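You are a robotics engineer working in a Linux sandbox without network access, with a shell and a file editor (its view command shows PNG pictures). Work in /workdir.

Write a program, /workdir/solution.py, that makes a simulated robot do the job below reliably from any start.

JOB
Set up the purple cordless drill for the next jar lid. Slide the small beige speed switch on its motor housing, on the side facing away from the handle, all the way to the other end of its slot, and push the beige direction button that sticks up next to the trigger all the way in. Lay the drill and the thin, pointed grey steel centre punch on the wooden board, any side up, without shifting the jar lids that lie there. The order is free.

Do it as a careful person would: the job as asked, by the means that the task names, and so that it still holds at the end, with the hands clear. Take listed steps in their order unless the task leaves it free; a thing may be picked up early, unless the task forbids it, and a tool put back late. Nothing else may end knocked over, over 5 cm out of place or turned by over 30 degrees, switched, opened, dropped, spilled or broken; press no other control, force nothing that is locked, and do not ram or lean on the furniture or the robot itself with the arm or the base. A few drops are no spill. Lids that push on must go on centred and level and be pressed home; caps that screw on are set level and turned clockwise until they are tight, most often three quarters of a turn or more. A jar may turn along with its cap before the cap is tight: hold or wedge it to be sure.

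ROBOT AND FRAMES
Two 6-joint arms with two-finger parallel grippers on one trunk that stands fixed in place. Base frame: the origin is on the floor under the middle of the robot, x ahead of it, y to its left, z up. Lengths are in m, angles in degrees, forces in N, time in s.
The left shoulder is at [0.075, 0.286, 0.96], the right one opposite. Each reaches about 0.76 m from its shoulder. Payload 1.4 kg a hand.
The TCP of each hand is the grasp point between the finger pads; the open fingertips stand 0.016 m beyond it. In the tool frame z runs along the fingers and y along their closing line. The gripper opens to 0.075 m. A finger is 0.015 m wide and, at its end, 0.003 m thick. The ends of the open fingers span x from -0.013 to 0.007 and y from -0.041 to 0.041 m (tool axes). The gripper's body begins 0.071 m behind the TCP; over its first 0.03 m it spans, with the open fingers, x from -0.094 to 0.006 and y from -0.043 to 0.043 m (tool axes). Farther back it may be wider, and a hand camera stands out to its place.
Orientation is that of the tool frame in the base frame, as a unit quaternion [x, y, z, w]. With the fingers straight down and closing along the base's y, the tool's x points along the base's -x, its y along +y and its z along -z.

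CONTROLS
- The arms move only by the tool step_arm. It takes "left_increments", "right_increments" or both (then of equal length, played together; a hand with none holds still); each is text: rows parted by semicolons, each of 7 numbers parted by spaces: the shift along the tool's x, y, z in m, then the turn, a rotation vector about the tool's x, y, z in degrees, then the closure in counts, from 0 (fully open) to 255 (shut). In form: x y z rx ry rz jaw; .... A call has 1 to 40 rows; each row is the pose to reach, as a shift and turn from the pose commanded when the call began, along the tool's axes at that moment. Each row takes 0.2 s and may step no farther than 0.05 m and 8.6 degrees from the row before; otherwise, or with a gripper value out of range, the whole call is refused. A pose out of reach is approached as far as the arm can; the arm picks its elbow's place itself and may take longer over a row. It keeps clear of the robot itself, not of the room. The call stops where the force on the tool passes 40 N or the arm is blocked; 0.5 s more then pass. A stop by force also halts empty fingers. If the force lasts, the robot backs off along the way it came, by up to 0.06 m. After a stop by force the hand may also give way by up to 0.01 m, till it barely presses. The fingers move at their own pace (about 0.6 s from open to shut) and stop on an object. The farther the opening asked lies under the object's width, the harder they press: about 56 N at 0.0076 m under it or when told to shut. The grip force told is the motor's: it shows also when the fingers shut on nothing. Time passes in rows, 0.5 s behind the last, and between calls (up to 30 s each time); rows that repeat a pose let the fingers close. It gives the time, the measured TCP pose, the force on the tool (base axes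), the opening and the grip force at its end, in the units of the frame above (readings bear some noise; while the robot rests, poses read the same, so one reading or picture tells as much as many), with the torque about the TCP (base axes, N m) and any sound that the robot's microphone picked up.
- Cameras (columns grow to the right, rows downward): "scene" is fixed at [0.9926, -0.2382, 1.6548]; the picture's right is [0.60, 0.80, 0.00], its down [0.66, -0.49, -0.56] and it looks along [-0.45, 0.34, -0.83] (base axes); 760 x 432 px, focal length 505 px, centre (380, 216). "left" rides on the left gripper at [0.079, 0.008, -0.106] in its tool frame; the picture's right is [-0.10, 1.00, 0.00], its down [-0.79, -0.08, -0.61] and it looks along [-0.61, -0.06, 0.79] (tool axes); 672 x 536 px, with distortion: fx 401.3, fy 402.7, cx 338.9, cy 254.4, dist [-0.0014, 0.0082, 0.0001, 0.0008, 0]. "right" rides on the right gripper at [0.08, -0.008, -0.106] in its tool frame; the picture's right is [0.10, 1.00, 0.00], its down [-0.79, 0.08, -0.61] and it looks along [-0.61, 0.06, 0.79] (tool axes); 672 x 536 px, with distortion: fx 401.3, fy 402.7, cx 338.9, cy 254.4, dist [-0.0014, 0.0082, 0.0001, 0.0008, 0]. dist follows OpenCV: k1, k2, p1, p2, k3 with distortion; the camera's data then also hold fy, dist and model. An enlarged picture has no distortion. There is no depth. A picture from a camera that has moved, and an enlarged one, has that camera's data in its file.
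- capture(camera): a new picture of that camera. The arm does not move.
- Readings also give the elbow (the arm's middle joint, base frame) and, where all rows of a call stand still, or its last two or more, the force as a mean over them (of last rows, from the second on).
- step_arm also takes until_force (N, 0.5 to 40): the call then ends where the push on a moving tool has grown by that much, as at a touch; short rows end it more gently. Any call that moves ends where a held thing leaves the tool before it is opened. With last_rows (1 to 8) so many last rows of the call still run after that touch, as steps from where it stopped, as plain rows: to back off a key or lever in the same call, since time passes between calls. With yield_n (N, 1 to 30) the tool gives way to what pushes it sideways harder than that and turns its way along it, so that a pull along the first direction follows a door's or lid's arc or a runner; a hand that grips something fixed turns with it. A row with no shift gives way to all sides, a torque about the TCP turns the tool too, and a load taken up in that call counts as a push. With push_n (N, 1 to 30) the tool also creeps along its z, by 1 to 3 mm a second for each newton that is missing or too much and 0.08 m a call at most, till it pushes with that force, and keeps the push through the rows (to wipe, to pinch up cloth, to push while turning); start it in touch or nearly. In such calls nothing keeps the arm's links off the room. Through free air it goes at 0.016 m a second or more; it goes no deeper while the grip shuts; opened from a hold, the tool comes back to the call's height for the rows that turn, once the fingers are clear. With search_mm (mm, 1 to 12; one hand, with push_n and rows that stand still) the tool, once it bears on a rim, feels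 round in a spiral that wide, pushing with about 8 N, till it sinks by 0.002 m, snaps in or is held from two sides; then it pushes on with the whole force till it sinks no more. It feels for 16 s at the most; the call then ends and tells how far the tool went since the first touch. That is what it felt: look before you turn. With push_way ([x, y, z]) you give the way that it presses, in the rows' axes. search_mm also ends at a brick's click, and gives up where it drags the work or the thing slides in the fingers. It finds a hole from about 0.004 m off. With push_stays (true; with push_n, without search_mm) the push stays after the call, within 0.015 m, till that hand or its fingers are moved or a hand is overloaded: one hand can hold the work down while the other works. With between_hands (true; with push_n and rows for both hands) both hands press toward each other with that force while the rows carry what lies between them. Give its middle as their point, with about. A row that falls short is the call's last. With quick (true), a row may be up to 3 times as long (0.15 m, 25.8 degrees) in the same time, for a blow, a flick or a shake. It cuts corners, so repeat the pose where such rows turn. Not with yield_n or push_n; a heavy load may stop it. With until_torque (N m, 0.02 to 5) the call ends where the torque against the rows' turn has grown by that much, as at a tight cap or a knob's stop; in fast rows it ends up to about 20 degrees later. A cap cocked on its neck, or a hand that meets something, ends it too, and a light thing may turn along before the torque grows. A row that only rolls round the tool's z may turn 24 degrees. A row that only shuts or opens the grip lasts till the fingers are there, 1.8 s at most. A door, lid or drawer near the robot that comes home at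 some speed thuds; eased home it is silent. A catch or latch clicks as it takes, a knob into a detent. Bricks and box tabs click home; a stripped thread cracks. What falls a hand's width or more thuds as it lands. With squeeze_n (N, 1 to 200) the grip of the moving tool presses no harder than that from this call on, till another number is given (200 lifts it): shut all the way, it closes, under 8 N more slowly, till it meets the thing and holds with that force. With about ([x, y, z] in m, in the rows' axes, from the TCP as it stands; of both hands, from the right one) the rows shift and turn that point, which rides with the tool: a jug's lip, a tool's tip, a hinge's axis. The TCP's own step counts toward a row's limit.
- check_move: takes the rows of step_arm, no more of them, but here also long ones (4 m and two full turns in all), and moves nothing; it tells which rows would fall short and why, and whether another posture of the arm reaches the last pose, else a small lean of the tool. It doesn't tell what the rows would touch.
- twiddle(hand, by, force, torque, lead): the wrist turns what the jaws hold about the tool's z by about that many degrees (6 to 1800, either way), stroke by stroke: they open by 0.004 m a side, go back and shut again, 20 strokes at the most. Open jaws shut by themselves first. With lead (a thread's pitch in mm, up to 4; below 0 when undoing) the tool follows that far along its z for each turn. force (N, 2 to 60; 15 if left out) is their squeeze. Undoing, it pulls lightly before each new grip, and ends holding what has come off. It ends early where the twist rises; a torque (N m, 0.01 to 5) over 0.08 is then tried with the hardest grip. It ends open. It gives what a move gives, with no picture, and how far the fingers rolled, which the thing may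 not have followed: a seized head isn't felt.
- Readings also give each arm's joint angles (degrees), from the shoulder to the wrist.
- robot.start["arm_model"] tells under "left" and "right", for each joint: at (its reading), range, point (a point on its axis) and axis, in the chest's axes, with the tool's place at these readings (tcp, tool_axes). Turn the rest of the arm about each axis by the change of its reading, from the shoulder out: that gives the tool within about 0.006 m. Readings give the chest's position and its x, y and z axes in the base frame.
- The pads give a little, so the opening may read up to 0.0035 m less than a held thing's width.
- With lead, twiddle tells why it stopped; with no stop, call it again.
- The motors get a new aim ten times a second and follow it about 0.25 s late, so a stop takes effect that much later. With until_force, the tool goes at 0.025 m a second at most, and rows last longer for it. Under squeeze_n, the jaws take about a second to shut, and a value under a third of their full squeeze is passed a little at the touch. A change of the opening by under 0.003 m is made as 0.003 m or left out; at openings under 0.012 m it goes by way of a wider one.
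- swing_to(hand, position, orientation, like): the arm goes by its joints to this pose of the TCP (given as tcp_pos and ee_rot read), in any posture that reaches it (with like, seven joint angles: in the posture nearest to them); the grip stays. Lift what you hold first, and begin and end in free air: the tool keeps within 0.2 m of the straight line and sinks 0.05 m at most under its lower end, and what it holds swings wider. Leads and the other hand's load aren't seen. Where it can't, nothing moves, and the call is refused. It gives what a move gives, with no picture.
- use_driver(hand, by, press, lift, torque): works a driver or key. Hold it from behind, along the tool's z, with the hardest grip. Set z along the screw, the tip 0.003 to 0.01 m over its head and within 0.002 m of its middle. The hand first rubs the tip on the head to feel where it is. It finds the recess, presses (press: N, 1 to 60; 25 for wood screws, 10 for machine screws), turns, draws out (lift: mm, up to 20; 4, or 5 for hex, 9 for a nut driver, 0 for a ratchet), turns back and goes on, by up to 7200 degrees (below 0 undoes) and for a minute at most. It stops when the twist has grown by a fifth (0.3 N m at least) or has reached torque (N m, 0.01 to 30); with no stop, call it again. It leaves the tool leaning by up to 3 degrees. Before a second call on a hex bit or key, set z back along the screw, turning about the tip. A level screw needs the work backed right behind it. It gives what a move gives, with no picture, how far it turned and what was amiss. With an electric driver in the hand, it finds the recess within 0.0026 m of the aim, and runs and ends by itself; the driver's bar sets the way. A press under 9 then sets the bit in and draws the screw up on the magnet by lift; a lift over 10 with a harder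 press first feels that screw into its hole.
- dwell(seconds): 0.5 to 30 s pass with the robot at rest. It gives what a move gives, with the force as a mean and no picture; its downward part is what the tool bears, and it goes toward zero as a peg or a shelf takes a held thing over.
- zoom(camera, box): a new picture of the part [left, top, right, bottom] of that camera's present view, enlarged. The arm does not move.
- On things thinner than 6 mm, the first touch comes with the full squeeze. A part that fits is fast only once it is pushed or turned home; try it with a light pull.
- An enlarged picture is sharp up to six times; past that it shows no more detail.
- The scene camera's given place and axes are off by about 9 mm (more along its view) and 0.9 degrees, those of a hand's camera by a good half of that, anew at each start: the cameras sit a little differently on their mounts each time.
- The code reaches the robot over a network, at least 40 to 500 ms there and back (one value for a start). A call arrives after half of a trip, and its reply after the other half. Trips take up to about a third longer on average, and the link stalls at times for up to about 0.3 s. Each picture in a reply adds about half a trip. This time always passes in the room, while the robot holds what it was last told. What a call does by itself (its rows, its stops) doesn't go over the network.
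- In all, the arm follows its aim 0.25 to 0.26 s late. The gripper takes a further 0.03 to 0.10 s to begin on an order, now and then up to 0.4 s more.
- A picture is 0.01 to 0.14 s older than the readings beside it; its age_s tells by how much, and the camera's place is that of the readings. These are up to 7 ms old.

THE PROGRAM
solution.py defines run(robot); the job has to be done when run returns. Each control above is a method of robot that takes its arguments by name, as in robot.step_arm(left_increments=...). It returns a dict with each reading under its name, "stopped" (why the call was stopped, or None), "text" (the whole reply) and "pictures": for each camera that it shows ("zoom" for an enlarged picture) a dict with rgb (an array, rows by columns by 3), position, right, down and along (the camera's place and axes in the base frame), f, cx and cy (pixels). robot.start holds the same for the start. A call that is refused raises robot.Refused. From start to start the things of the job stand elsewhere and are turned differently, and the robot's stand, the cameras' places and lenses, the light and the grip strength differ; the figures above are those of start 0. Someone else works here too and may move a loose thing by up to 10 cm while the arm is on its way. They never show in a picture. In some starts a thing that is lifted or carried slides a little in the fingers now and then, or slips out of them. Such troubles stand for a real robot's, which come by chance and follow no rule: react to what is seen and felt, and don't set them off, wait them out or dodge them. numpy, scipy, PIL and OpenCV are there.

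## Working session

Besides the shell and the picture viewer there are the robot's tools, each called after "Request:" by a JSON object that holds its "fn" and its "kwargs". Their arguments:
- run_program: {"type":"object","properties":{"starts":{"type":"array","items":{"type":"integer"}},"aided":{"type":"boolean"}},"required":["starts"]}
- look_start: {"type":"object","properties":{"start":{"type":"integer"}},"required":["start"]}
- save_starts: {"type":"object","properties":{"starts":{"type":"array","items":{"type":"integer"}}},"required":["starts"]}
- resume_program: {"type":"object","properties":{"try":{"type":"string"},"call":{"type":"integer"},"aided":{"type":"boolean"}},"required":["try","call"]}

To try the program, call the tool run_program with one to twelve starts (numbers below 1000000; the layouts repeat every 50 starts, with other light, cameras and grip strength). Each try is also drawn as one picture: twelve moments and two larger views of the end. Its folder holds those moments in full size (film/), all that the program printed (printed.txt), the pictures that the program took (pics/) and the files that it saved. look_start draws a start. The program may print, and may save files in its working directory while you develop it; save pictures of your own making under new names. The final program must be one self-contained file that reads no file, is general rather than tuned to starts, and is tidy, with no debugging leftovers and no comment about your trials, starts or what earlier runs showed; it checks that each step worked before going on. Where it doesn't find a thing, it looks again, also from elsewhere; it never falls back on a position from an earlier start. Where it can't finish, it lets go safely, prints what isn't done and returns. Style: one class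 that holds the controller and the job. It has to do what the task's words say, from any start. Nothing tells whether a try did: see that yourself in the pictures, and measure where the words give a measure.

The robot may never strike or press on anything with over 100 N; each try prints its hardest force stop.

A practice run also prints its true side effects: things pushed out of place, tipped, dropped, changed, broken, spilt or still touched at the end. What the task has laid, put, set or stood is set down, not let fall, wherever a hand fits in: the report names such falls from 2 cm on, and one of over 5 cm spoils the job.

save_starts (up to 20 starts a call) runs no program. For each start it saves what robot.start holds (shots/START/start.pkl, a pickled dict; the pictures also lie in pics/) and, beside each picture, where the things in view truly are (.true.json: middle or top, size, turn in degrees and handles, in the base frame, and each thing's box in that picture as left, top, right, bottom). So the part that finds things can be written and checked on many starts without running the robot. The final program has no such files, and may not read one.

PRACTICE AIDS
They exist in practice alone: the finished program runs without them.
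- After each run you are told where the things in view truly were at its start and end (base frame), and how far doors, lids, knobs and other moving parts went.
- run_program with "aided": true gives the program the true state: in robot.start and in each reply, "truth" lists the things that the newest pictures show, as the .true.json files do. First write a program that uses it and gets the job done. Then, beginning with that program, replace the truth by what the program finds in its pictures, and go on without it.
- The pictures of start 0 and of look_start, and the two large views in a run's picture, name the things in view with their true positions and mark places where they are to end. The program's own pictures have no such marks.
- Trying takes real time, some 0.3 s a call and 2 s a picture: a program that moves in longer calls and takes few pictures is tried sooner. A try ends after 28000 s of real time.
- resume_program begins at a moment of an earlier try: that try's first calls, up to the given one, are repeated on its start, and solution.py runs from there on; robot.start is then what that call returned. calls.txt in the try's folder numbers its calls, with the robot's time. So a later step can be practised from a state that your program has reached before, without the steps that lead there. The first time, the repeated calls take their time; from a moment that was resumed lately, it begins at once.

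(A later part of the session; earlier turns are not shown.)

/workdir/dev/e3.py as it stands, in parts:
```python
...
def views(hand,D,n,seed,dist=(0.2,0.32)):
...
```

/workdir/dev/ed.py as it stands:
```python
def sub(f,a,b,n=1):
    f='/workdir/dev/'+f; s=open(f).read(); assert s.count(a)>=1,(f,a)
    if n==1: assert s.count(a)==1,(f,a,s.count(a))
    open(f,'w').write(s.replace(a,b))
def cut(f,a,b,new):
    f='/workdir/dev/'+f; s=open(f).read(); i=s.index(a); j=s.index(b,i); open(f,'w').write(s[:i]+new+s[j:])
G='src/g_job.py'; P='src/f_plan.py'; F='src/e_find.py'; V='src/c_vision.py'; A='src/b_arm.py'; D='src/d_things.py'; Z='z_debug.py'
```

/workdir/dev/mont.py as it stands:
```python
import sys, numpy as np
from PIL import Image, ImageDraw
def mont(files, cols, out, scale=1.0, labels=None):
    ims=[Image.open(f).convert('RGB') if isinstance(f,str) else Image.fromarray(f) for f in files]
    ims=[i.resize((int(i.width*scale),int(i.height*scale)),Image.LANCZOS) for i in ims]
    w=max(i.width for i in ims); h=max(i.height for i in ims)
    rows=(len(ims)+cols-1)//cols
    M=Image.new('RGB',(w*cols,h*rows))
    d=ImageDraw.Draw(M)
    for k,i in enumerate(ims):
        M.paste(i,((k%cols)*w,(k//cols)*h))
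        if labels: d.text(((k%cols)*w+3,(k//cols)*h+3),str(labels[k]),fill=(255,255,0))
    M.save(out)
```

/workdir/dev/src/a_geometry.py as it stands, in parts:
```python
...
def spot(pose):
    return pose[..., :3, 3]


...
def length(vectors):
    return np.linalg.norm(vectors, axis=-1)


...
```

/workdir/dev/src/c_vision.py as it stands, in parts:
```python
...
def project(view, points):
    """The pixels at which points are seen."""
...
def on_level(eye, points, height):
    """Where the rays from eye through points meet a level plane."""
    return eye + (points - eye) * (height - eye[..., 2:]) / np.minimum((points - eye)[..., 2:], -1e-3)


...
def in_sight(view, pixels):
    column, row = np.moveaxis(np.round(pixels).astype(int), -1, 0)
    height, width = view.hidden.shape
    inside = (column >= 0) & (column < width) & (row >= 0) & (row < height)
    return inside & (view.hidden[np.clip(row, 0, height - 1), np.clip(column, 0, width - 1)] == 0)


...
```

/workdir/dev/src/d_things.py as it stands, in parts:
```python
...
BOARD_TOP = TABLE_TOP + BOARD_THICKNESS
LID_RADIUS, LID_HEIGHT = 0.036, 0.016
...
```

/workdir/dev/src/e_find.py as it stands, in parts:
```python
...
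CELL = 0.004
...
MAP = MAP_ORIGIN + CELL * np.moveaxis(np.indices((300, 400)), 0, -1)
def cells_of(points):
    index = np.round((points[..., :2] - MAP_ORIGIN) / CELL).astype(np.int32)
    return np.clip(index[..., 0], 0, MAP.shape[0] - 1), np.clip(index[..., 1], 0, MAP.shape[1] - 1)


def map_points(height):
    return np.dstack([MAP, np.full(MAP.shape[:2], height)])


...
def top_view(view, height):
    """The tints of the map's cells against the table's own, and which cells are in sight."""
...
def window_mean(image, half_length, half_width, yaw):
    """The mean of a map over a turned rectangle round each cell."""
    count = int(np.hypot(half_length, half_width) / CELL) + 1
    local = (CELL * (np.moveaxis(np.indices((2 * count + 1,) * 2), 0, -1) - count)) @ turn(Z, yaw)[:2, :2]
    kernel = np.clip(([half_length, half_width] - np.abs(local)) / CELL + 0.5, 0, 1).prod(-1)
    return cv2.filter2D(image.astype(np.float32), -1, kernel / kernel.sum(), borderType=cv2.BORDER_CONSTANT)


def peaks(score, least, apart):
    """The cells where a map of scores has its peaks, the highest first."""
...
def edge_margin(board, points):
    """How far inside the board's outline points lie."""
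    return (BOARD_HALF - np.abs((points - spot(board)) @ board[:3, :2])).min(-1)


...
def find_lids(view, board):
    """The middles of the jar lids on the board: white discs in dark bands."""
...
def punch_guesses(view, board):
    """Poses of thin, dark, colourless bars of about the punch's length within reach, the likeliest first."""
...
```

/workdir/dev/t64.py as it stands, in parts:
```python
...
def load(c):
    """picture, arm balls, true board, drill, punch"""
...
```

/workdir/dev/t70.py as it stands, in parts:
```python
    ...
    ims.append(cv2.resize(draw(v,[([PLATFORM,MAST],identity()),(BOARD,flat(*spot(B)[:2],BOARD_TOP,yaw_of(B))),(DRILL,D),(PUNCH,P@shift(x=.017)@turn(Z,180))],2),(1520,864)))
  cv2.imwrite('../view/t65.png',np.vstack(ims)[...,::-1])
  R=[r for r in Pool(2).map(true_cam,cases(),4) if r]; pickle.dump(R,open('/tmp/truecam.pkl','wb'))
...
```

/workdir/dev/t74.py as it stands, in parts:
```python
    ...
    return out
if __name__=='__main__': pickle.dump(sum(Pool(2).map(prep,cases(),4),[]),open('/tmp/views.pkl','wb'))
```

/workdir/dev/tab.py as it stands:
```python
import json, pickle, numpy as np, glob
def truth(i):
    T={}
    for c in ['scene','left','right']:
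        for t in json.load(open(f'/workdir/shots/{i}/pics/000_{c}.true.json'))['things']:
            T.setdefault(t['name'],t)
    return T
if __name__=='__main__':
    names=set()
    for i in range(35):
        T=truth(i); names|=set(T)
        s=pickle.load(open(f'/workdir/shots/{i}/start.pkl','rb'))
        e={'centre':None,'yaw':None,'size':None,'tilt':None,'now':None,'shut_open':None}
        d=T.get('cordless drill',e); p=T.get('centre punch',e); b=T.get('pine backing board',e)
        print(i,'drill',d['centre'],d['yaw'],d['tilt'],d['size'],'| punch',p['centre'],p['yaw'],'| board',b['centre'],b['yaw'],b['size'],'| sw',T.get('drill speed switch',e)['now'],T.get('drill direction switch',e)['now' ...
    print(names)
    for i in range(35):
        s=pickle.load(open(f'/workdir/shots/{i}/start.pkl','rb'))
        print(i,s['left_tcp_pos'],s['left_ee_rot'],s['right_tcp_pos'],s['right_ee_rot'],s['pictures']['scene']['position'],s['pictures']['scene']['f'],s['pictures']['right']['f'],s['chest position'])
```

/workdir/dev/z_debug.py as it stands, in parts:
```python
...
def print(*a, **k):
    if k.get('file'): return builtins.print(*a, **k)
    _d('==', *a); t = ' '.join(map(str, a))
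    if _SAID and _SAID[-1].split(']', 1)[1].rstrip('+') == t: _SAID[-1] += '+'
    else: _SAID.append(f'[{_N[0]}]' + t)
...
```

Request:
{"fn": "run_program", "kwargs": {"starts": [163,191], "aided": true}}

```text
start 163: the program ran to its end; ended at 374 s after 198 calls; force stops 0; side effects: none; picture: runs/038_start163/film.png
truly, at the start (base frame, m): drill speed switch middle [0.563, -0.249, 0.793], slid to 0.0 (shut 0.0, open 0.009); drill direction switch middle [0.611, -0.212, 0.797], slid to 0.004 (shut -0.004, open 0.004); cordless drill middle [0.637, -0.195, 0.793], turned 135.0 degrees; backing board top [0.522, 0.186, 0.793], turned 49.0 degrees; centre punch middle [0.237, 0.058, 0.765], turned -93.0 degrees; pine backing board middle [0.554, 0.224, 0.776], turned 49.0 degrees; chalk marker middle [0.318, 0.363, 0.768], turned -41.0 degrees; drill chuck middle [0.525, -0.169, 0.793], turned to -0.0 degrees (shut 0.0, open 360.0); tall chalkboard sticker middle [0.234, 0.39, 0.761], turned -49.0 degrees; marker cap middle [0.352, 0.401, 0.768], turned -41.0 degrees; oval chalkboard sticker middle [0.186, 0.426, 0.761], turned -49.0 degrees
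truly, at the end (base frame, m): drill speed switch middle [0.567, 0.079, 0.826], slid to 0.009 (shut 0.0, open 0.009); cordless drill middle [0.502, 0.143, 0.826], turned -131.0 degrees; centre punch middle [0.549, 0.274, 0.798], turned 84.0 degrees; pine backing board middle [0.554, 0.224, 0.776], turned 49.0 degrees; binder cover middle [0.105, 0.644, 0.792], turned to -0.0 degrees (shut 0.0, open 100.0); punched card page middle [0.11, 0.641, 0.764], turned -39.0 degrees; ring binder middle [0.106, 0.643, 0.774], turned -39.0 degrees; oval chalkboard sticker middle [0.222, 0.457, 0.761], turned -49.0 degrees; oval chalkboard sticker middle [0.186, 0.426, 0.761], turned -49.0 degrees; sticker card middle [0.262, 0.453, 0.76], turned -49.0 degrees; square chalkboard sticker middle [0.289, 0.516, 0.761], turned -49.0 degrees; long chalkboard sticker middle [0.276, 0.464, 0.761], turned -49.0 degrees; tall chalkboard sticker middle [0.234, 0.39, 0.761], turned -49.0 degrees; oval chalkboard sticker middle [0.327, 0.47, 0.761], turned -49.0 degrees; chalk marker middle [0.379, 0.605, 0.768], turned -122.0 degrees; chalk marker middle [0.318, 0.363, 0.768], turned -41.0 degrees
truly, parts that move: drill speed switch slides from 0 (shut) to 9 (open) mm: 0 at the start, 0 to 9 on the way, 9 at the end; drill direction switch slides from -4 (shut) to 4 (open) mm: 4 at the start, -4 to 4 on the way, -4 at the end; drill chuck turns from 0 (shut) to 360 (open) degrees: -0 at the start, -0.2 to -0 on the way, -0.2 at the end; binder cover turns from 0 (shut) to 100 (open) degrees: -0 at the start, -0 to -0 on the way, -0 at the end; binder spine turns from 0 (shut) to 88 (open) degrees: -0 at the start, -0 to -0 on the way, -0 at the end; drill trigger slides from 0 (shut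) to 7 (open) mm: -0 at the start, -0 to -0 on the way, -0 at the end; clippers handle turns from 0 (shut) to 20 (open) degrees: 20 at the start, 20 to 20 on the way, 20 at the end
[41]punch l180 c9 [77]drill r-102 c10 [104]press [131]slide [174]drill l78 c5 [198]The job is done. cpu 51

start 191: the program ran to its end; ended at 411 s after 229 calls; force stops 0; side effects: none; picture: runs/038_start191/film.png
truly, at the start (base frame, m): drill speed switch middle [0.598, -0.284, 0.793], slid to 0.0 (shut 0.0, open 0.009); drill direction switch middle [0.647, -0.247, 0.797], slid to 0.004 (shut -0.004, open 0.004); cordless drill middle [0.672, -0.231, 0.793], turned 135.0 degrees; backing board top [0.637, 0.109, 0.793], turned -143.0 degrees; centre punch middle [0.294, 0.109, 0.765], turned -93.0 degrees; pine backing board middle [0.597, 0.079, 0.776], turned -143.0 degrees; drill chuck middle [0.56, -0.205, 0.793], turned to -0.0 degrees (shut 0.0, open 360.0); screw band middle [0.521, 0.072, 0.801], turned -82.0 degrees; drilled jar lid middle [0.521, 0.072, 0.796], turned -82.0 degrees; screw band middle [0.509, -0.065, 0.801], turned -68.0 degrees; pilot-holed jar lid middle [0.509, -0.065, 0.796], turned -68.0 degrees; chalk marker middle [0.354, 0.327, 0.768], turned -41.0 degrees; drill trigger middle [0.648, -0.222, 0.793], slid to -0.0 (shut 0.0, open 0.007); tall chalkboard sticker middle [0.269, 0.354, 0.761], turned -49.0 degrees; marker cap middle [0.387, 0.366, 0.768], turned -41.0 degrees; oval chalkboard sticker middle [0.221, 0.39, 0.761], turned -49.0 degrees
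truly, at the end (base frame, m): drill speed switch middle [0.766, 0.112, 0.826], slid to 0.009 (shut 0.0, open 0.009); drill direction switch middle [0.71, 0.137, 0.822], slid to -0.004 (shut -0.004, open 0.004); cordless drill middle [0.686, 0.155, 0.826], turned -115.0 degrees; backing board top [0.637, 0.109, 0.793], turned -143.0 degrees; centre punch middle [0.568, 0.114, 0.798], turned -34.0 degrees; pine backing board middle [0.597, 0.079, 0.776], turned -143.0 degrees; binder cover middle [0.141, 0.609, 0.792], turned to -0.0 degrees (shut 0.0, open 100.0); punched card page middle [0.145, 0.605, 0.764], turned -39.0 degrees; ring binder middle [0.141, 0.608, 0.774], turned -39.0 degrees; oval chalkboard sticker middle [0.257, 0.422, 0.761], turned -49.0 degrees; oval chalkboard sticker middle [0.221, 0.39, 0.761], turned -49.0 degrees; square chalkboard sticker middle [0.324, 0.48, 0.761], turned -49.0 degrees; sticker card middle [0.297, 0.417, 0.76], turned -49.0 degrees; long chalkboard sticker middle [0.312, 0.429, 0.761], turned -49.0 degrees; tall chalkboard sticker middle [0.269, 0.354, 0.761], turned -49.0 degrees; oval chalkboard sticker middle [0.362, 0.435, 0.761], turned -49.0 degrees
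truly, parts that move: drill speed switch slides from 0 (shut) to 9 (open) mm: 0 at the start, 0 to 9 on the way, 9 at the end; drill direction switch slides from -4 (shut) to 4 (open) mm: 4 at the start, -4 to 4 on the way, -4 at the end; drill chuck turns from 0 (shut) to 360 (open) degrees: -0 at the start, -0.1 to -0 on the way, -0.1 at the end; drill trigger slides from 0 (shut) to 7 (open) mm: -0 at the start, -0 to -0 on the way, -0 at the end; binder cover turns from 0 (shut) to 100 (open) degrees: -0 at the start, -0 to -0 on the way, -0 at the end; binder spine turns from 0 (shut) to 88 (open) degrees: -0 at the start, -0 to -0 on the way, -0 at the end
[18]punch l180 c10 [53]drill r180 c6 [89]drill r-102 c13 [115]drill r180 c6 [139]press [165]slide [205]drill l78 c10 [229]The job is done. cpu 71
```

```bash
cd /workdir/dev; for r in 163 191; do sed -n '1,/SURVEY/p' ../runs/038_start$r/detail.txt | grep -E "punch\?|capture|SURVEY" | cut -c1-60 | tr '\n' ';'; echo; done; cat > t75.py <<'E'
from lib import *
V=pickle.load(open('/tmp/views.pkl','rb'))
rows=[];miss=[]
for name,view,board,L,d,P in V:
    height = BOARD_TOP + 0.85 * LID_HEIGHT
    tints, seen = top_view(view, height)
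    on_board = (edge_margin(board, on_level(view.eye, map_points(height), BOARD_TOP)) > 0.003) & seen
    wood = np.median(tints[on_board], axis=0)
    bare = (tints[..., 2] < 0.4 * wood[2]) & on_board
    banded = window_mean(bare & (tints[..., 0] < -0.45), LID_RADIUS, LID_RADIUS, 0)
    white = window_mean((tints[..., 2] < 0.17 * wood[2]) & on_board, 0.025, 0.025, 0)
    disc = cv2.getStructuringElement(cv2.MORPH_ELLIPSE, (int(2 * LID_RADIUS / CELL) + 1,) * 2)
    filled = cv2.filter2D(bare.astype(np.float32), -1, disc / disc.sum())
    got=set()
    for c in peaks(filled, 0.3, 1.7 * LID_RADIUS):
        e=length(L[:,:2]-MAP[c]); ok=e.min()<0.025
        if ok: got.add(e.argmin())
        rows.append((name,ok,filled[c],white[c],banded[c],cv2.filter2D(seen.astype(np.float32),-1,disc/disc.sum())[c]))
    for k in {0,1}-got: miss.append((name,round(float(window_mean(seen,.03,.03,0)[cells_of(L[k])]),2)))
    view.blurs={}
A=np.array([r[1:] for r in rows],float); ok=A[:,0]>0
print(len(V),ok.sum(),(~ok).sum(),'missed',miss)
print('true',np.percentile(A[ok,1:],[0,1,5,50],axis=0))
for r in rows:
    passed=r[2]>0.45 and r[3]>0.2 and r[4]>0.03
    if r[1]!=passed or not r[1] and r[2]>0.4: print(r[0],r[1],np.round(r[2:],2))
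E
python3 t75.py
```

```text
  # 5 capture scene D=([637, -195, 793], 135.0, 90) P=([237,;  # 6 capture scene D=([637, -195, 793], 135.0, 90) P=([237,;  punch? q 0.30 seen 1.00 [120 534 765];  punch? q 0.11 seen 1.00 [275 469 765];  punch? q -0.09 seen 1.00 [211 656 765];  punch? q 0.10 seen 1.00 [350 629 765];  punch? q -0.03 seen 0.89 [152   5 765];  punch? q -0.07 seen 1.00 [ 400 -224  765];  punch? q 0.28 seen 1.00 [233 380 765];  punch? q -0.31 seen 1.00 [610 424 798];  punch? q -0.16 seen 1.00 [530   9 765];  punch? q -0.02 seen 1.00 [670 206 765];  punch? q 0.11 seen 1.00 [579 246 798];  punch? q -0.07 seen 1.00 [766 319 765];  # 23 capture scene D=([637, -195, 793], 135.0, 90) P=([237;  punch? q 0.22 seen 1.00 [119 535 765];  punch? q 0.11 seen 1.00 [275 469 765];  punch? q 0.13 seen 1.00 [351 629 765];  punch? q -0.09 seen 1.00 [210 655 765];  punch? q -0.06 seen 0.87 [153   5 765];  punch? q -0.07 seen 1.00 [ 398 -222  765];  punch? q 0.29 seen 1.00 [233 380 765];  punch? q -0.28 seen 1.00 [604 426 798];  punch? q -0.02 seen 1.00 [680 219 765];  punch? q -0.18 seen 1.00 [583 249 798];  punch? q -0.17 seen 1.00 [530   9 765];  punch? q -0.06 seen 1.00 [641 628 765];  # 37 capture left D=([637, -195, 793], 135.0, 90) P=([237,;  punch? q 0.84 seen 1.00 [224  55 765];SURVEY [('B', [546, 226, 793], 49), ('drill', [630, -195, 79;
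  # 5 capture scene D=([672, -231, 793], 135.0, 90) P=([294,;  # 6 capture scene D=([672, -231, 793], 135.0, 90) P=([294,;  punch? q -0.09 seen 1.00 [147 497 765];  punch? q 0.11 seen 1.00 [310 433 765];  punch? q -0.07 seen 0.92 [152  12 765];  punch? q 0.15 seen 1.00 [387 592 765];  punch? q 0.01 seen 1.00 [ 362 -196  765];  punch? q -0.16 seen 1.00 [210 -35 765];  punch? q 0.02 seen 1.00 [325 298 765];  punch? q -0.25 seen 1.00 [ 459 -280  765];  punch? q -0.02 seen 1.00 [ 532 -126  765];  punch? q 0.86 seen 1.00 [284  95 764];SURVEY [('B', [592, 79, 793], 37), ('drill', [666, -231, 793;
278 555 6 missed [('42', 0.0)]
true [[0.428 0.134 0.12  0.658]
 [0.786 0.503 0.158 0.91 ]
 [0.82  0.673 0.198 1.   ]
 [0.922 0.834 0.289 1.   ]]
11 False [0.78 0.56 0.   1.  ]
156 True [0.86 0.13 0.22 1.  ]
172 True [0.9  0.17 0.12 1.  ]
026_start50e True [0.43 0.44 0.15 0.68]
029_start88e False [0.95 0.94 0.67 1.  ]
030_start830620e False [0.94 0.91 0.69 1.  ]
```

```bash
cd /workdir/dev; cat > t76.py <<'E'
from lib import *
V=pickle.load(open('/tmp/views.pkl','rb'))
rows=[];ims=[]
for name,view,board,L,d,P in V:
    height = BOARD_TOP + 0.85 * LID_HEIGHT
    tints, seen = top_view(view, height)
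    on_board = (edge_margin(board, on_level(view.eye, map_points(height), BOARD_TOP)) > 0.003) & seen
    wood = np.median(tints[on_board], axis=0)
    for l in L:
        r=length(MAP-l[:2]); m=(r<0.03)&seen
        if m.sum()>100: rows.append((name,*np.percentile(tints[m][:,2]/wood[2],[25,50,75]),wood[2],np.percentile(tints[m][:,0],75),np.percentile(tints[(r<0.04)&seen][:,0],10),view,l))
    view.blurs={}
rows.sort(key=lambda r:-r[2])
for r in rows[:12]:
    print(r[0],np.round(r[1:7],2)); u=project(r[7],r[8]).astype(int); im=cv2.copyMakeBorder(r[7].rgb,40,40,40,40,0)[u[1]:u[1]+80,u[0]:u[0]+80]; ims.append(cv2.resize(im,None,fx=3,fy=3))
print(np.percentile([r[1:7] for r in rows],[0,5,50,95,100],axis=0))
cv2.imwrite('../view/t65.png',np.vstack([np.hstack(ims[:6]),np.hstack(ims[6:])])[...,::-1])
E
python3 t76.py
```

```text
156 [ 0.21  0.25  0.28  0.64  0.32 -0.76]
172 [ 0.21  0.21  0.22  0.65  0.31 -0.81]
026_start65e [ 0.13  0.18  0.2   0.63  0.5  -0.96]
167 [ 0.17  0.18  0.19  0.64  0.25 -0.77]
026_start65 [ 0.12  0.17  0.19  0.65  0.53 -0.92]
149 [ 0.12  0.17  0.18  0.45  0.04 -1.01]
026_start65e [ 0.08  0.16  0.2   0.63  0.49 -1.04]
026_start65 [ 0.08  0.14  0.19  0.65  0.52 -0.98]
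185 [ 0.04  0.14  0.17  0.55  0.06 -1.13]
175 [ 0.06  0.12  0.26  0.62 -0.36 -1.45]
39 [ 0.05  0.12  0.2   0.61  0.35 -1.02]
037_start764797e [ 0.04  0.12  0.2   0.58 -0.2  -1.44]
[[-0.057 -0.033  0.003  0.446 -0.437 -1.476]
 [-0.015  0.009  0.058  0.575 -0.166 -1.278]
 [ 0.018  0.037  0.119  0.629 -0.05  -1.116]
 [ 0.041  0.081  0.202  0.656  0.102 -0.982]
 [ 0.209  0.247  0.277  0.669  0.529 -0.761]]
```

View /workdir/view/t65.png

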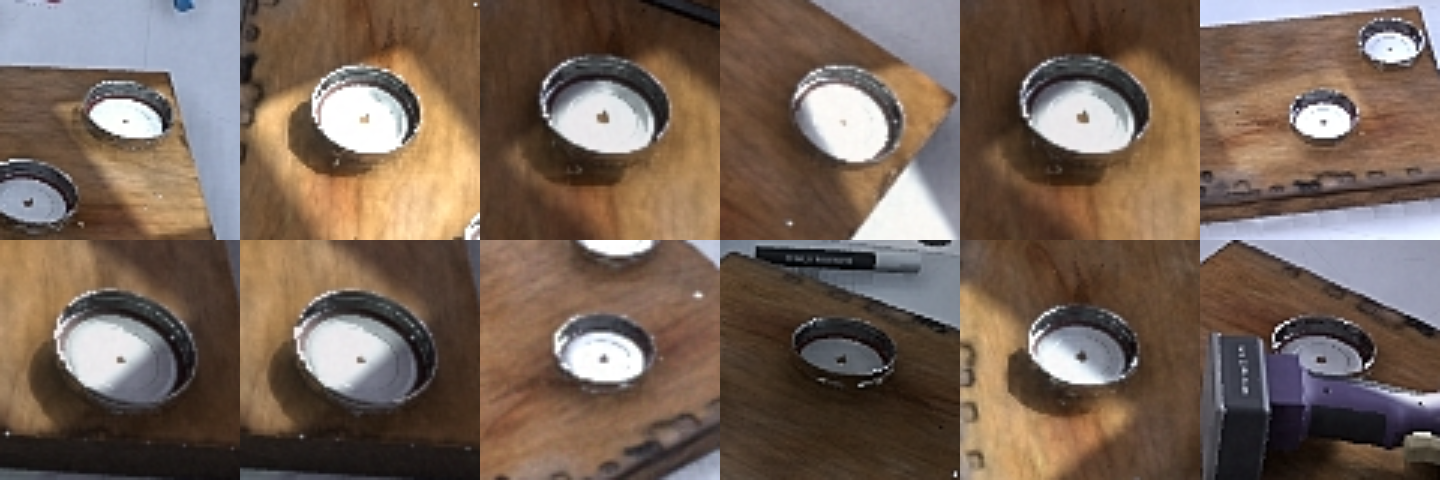

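```bash
cd /workdir/dev; python3 - <<'E'
from ed import *
cut(F,'''    wood = np.median(tints[on_board], axis=0)''','''    disc = cv2''','''    brightness, woodiness = tints[..., 0], tints[..., 2] / np.median(tints[on_board, 2])
    sunlit = (brightness > 0.1) & (woodiness < 0.5)
    bare = ((woodiness < 0.4) | sunlit) & on_board
    banded = window_mean(bare & (brightness < -0.45), LID_RADIUS, LID_RADIUS, 0) > 0.03
    white = window_mean(((woodiness < 0.17) | sunlit) & on_board, 0.025, 0.025, 0) > 0.2
''')
E
cat > t77.py <<'E'
from lib import *
V=pickle.load(open('/tmp/views.pkl','rb'))
for name,view,board,L,d,P in V:
    e=[round(1000*length(L-l).min()) for l in find_lids(view,board)]
    if len(e)!=2 or max(e)>12: print('lids',name,e,d is None)
    if P is not None:
        G=punch_guesses(view,board); k=[k for k,g in enumerate(G) if length(spot(g-P))<0.045]
        vis=in_sight(view,project(view,spot(P)))
        if vis and (not k or k[0]>4): print('punch',name,k,len(G))
    view.blurs={}
E
python3 t77.py; python3 - <<'E'
from lib import *
import cv2
V=pickle.load(open('/tmp/views.pkl','rb')); ims=[]
for name,view,board,L,d,P in V:
    if name in ('163','191','102','124','125','174','175','100'):
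        u=project(view,spot(P)).astype(int); ims.append(cv2.resize(cv2.copyMakeBorder(view.rgb,40,40,40,40,0)[u[1]:u[1]+80,u[0]:u[0]+80],None,fx=4,fy=4,interpolation=cv2.INTER_CUBIC)); print(name)
cv2.imwrite('../view/t65.png',np.vstack([np.hstack(ims[:4]),np.hstack(ims[4:])])[...,::-1])
E
```

```text
lids 42 [10] False
punch 44 [6] 18
punch 102 [6] 18
punch 124 [5] 16
punch 125 [5] 20
punch 163 [] 17
punch 191 [7] 18
lids 026_start50e [5] False
lids 028_start90e [15, 3] False
lids 029_start88e [227, 1, 3] True
lids 030_start830620e [2, 2, 224] True
100
102
124
125
163
174
175
191
```

View /workdir/view/t65.png

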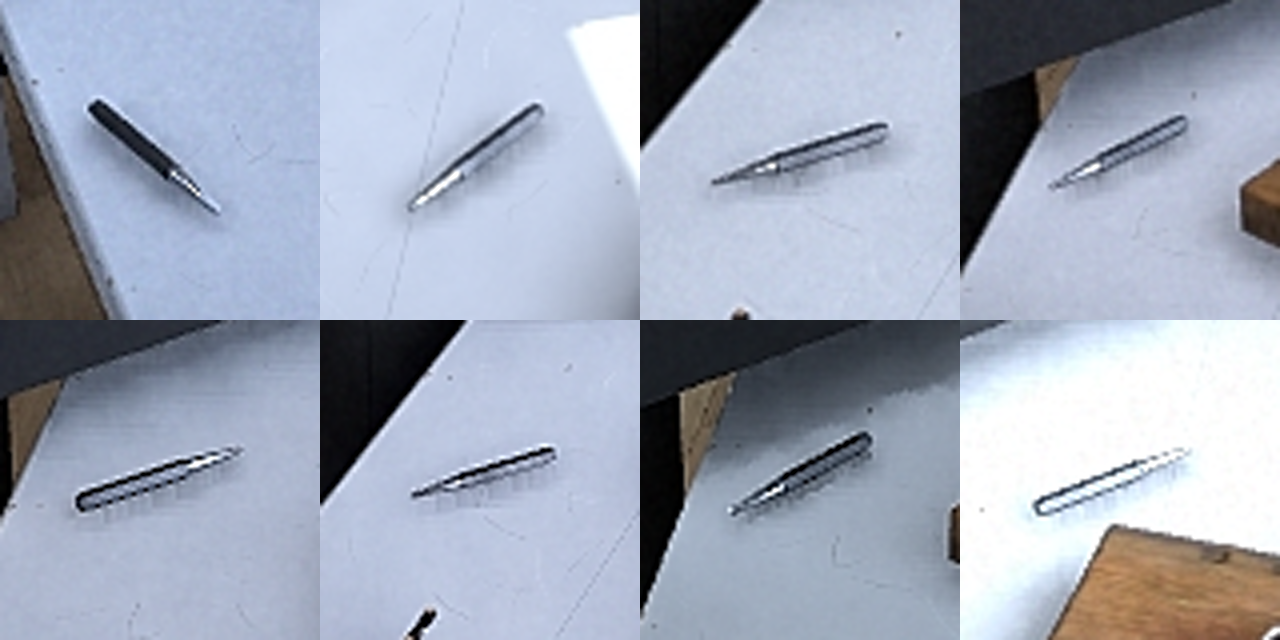

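```bash
cd /workdir; ls; wc -l dev/src/*.py; cat dev/build.sh; ls runs | tail -30
```

```text
__pycache__
dev
pics
runs
shots
solution.py
start0
view
  111 dev/src/a_geometry.py
   98 dev/src/b_arm.py
  225 dev/src/c_vision.py
   58 dev/src/d_things.py
  288 dev/src/e_find.py
  553 dev/src/f_plan.py
  470 dev/src/g_job.py
 1803 total
#!/bin/bash
cd /workdir/dev
if [ "$1" = final ]; then cat src/[a-y]_*.py > ../solution.py; else cat src/[a-y]_*.py z_debug.py $2 > ../solution.py; fi
python3 -m py_compile ../solution.py && wc -l ../solution.py
030_start406417
030_start607855
030_start616009
030_start657524
030_start72714
030_start830620
031_start11504
031_start133403
031_start227988
031_start305991
031_start438682
031_start555308
031_start612626
031_start759573
031_start760751
031_start824769
037_start11504
037_start137448
037_start15543
037_start231984
037_start309992
037_start442675
037_start555308
037_start559344
037_start616621
037_start763557
037_start764797
037_start828795
038_start163
038_start191
```

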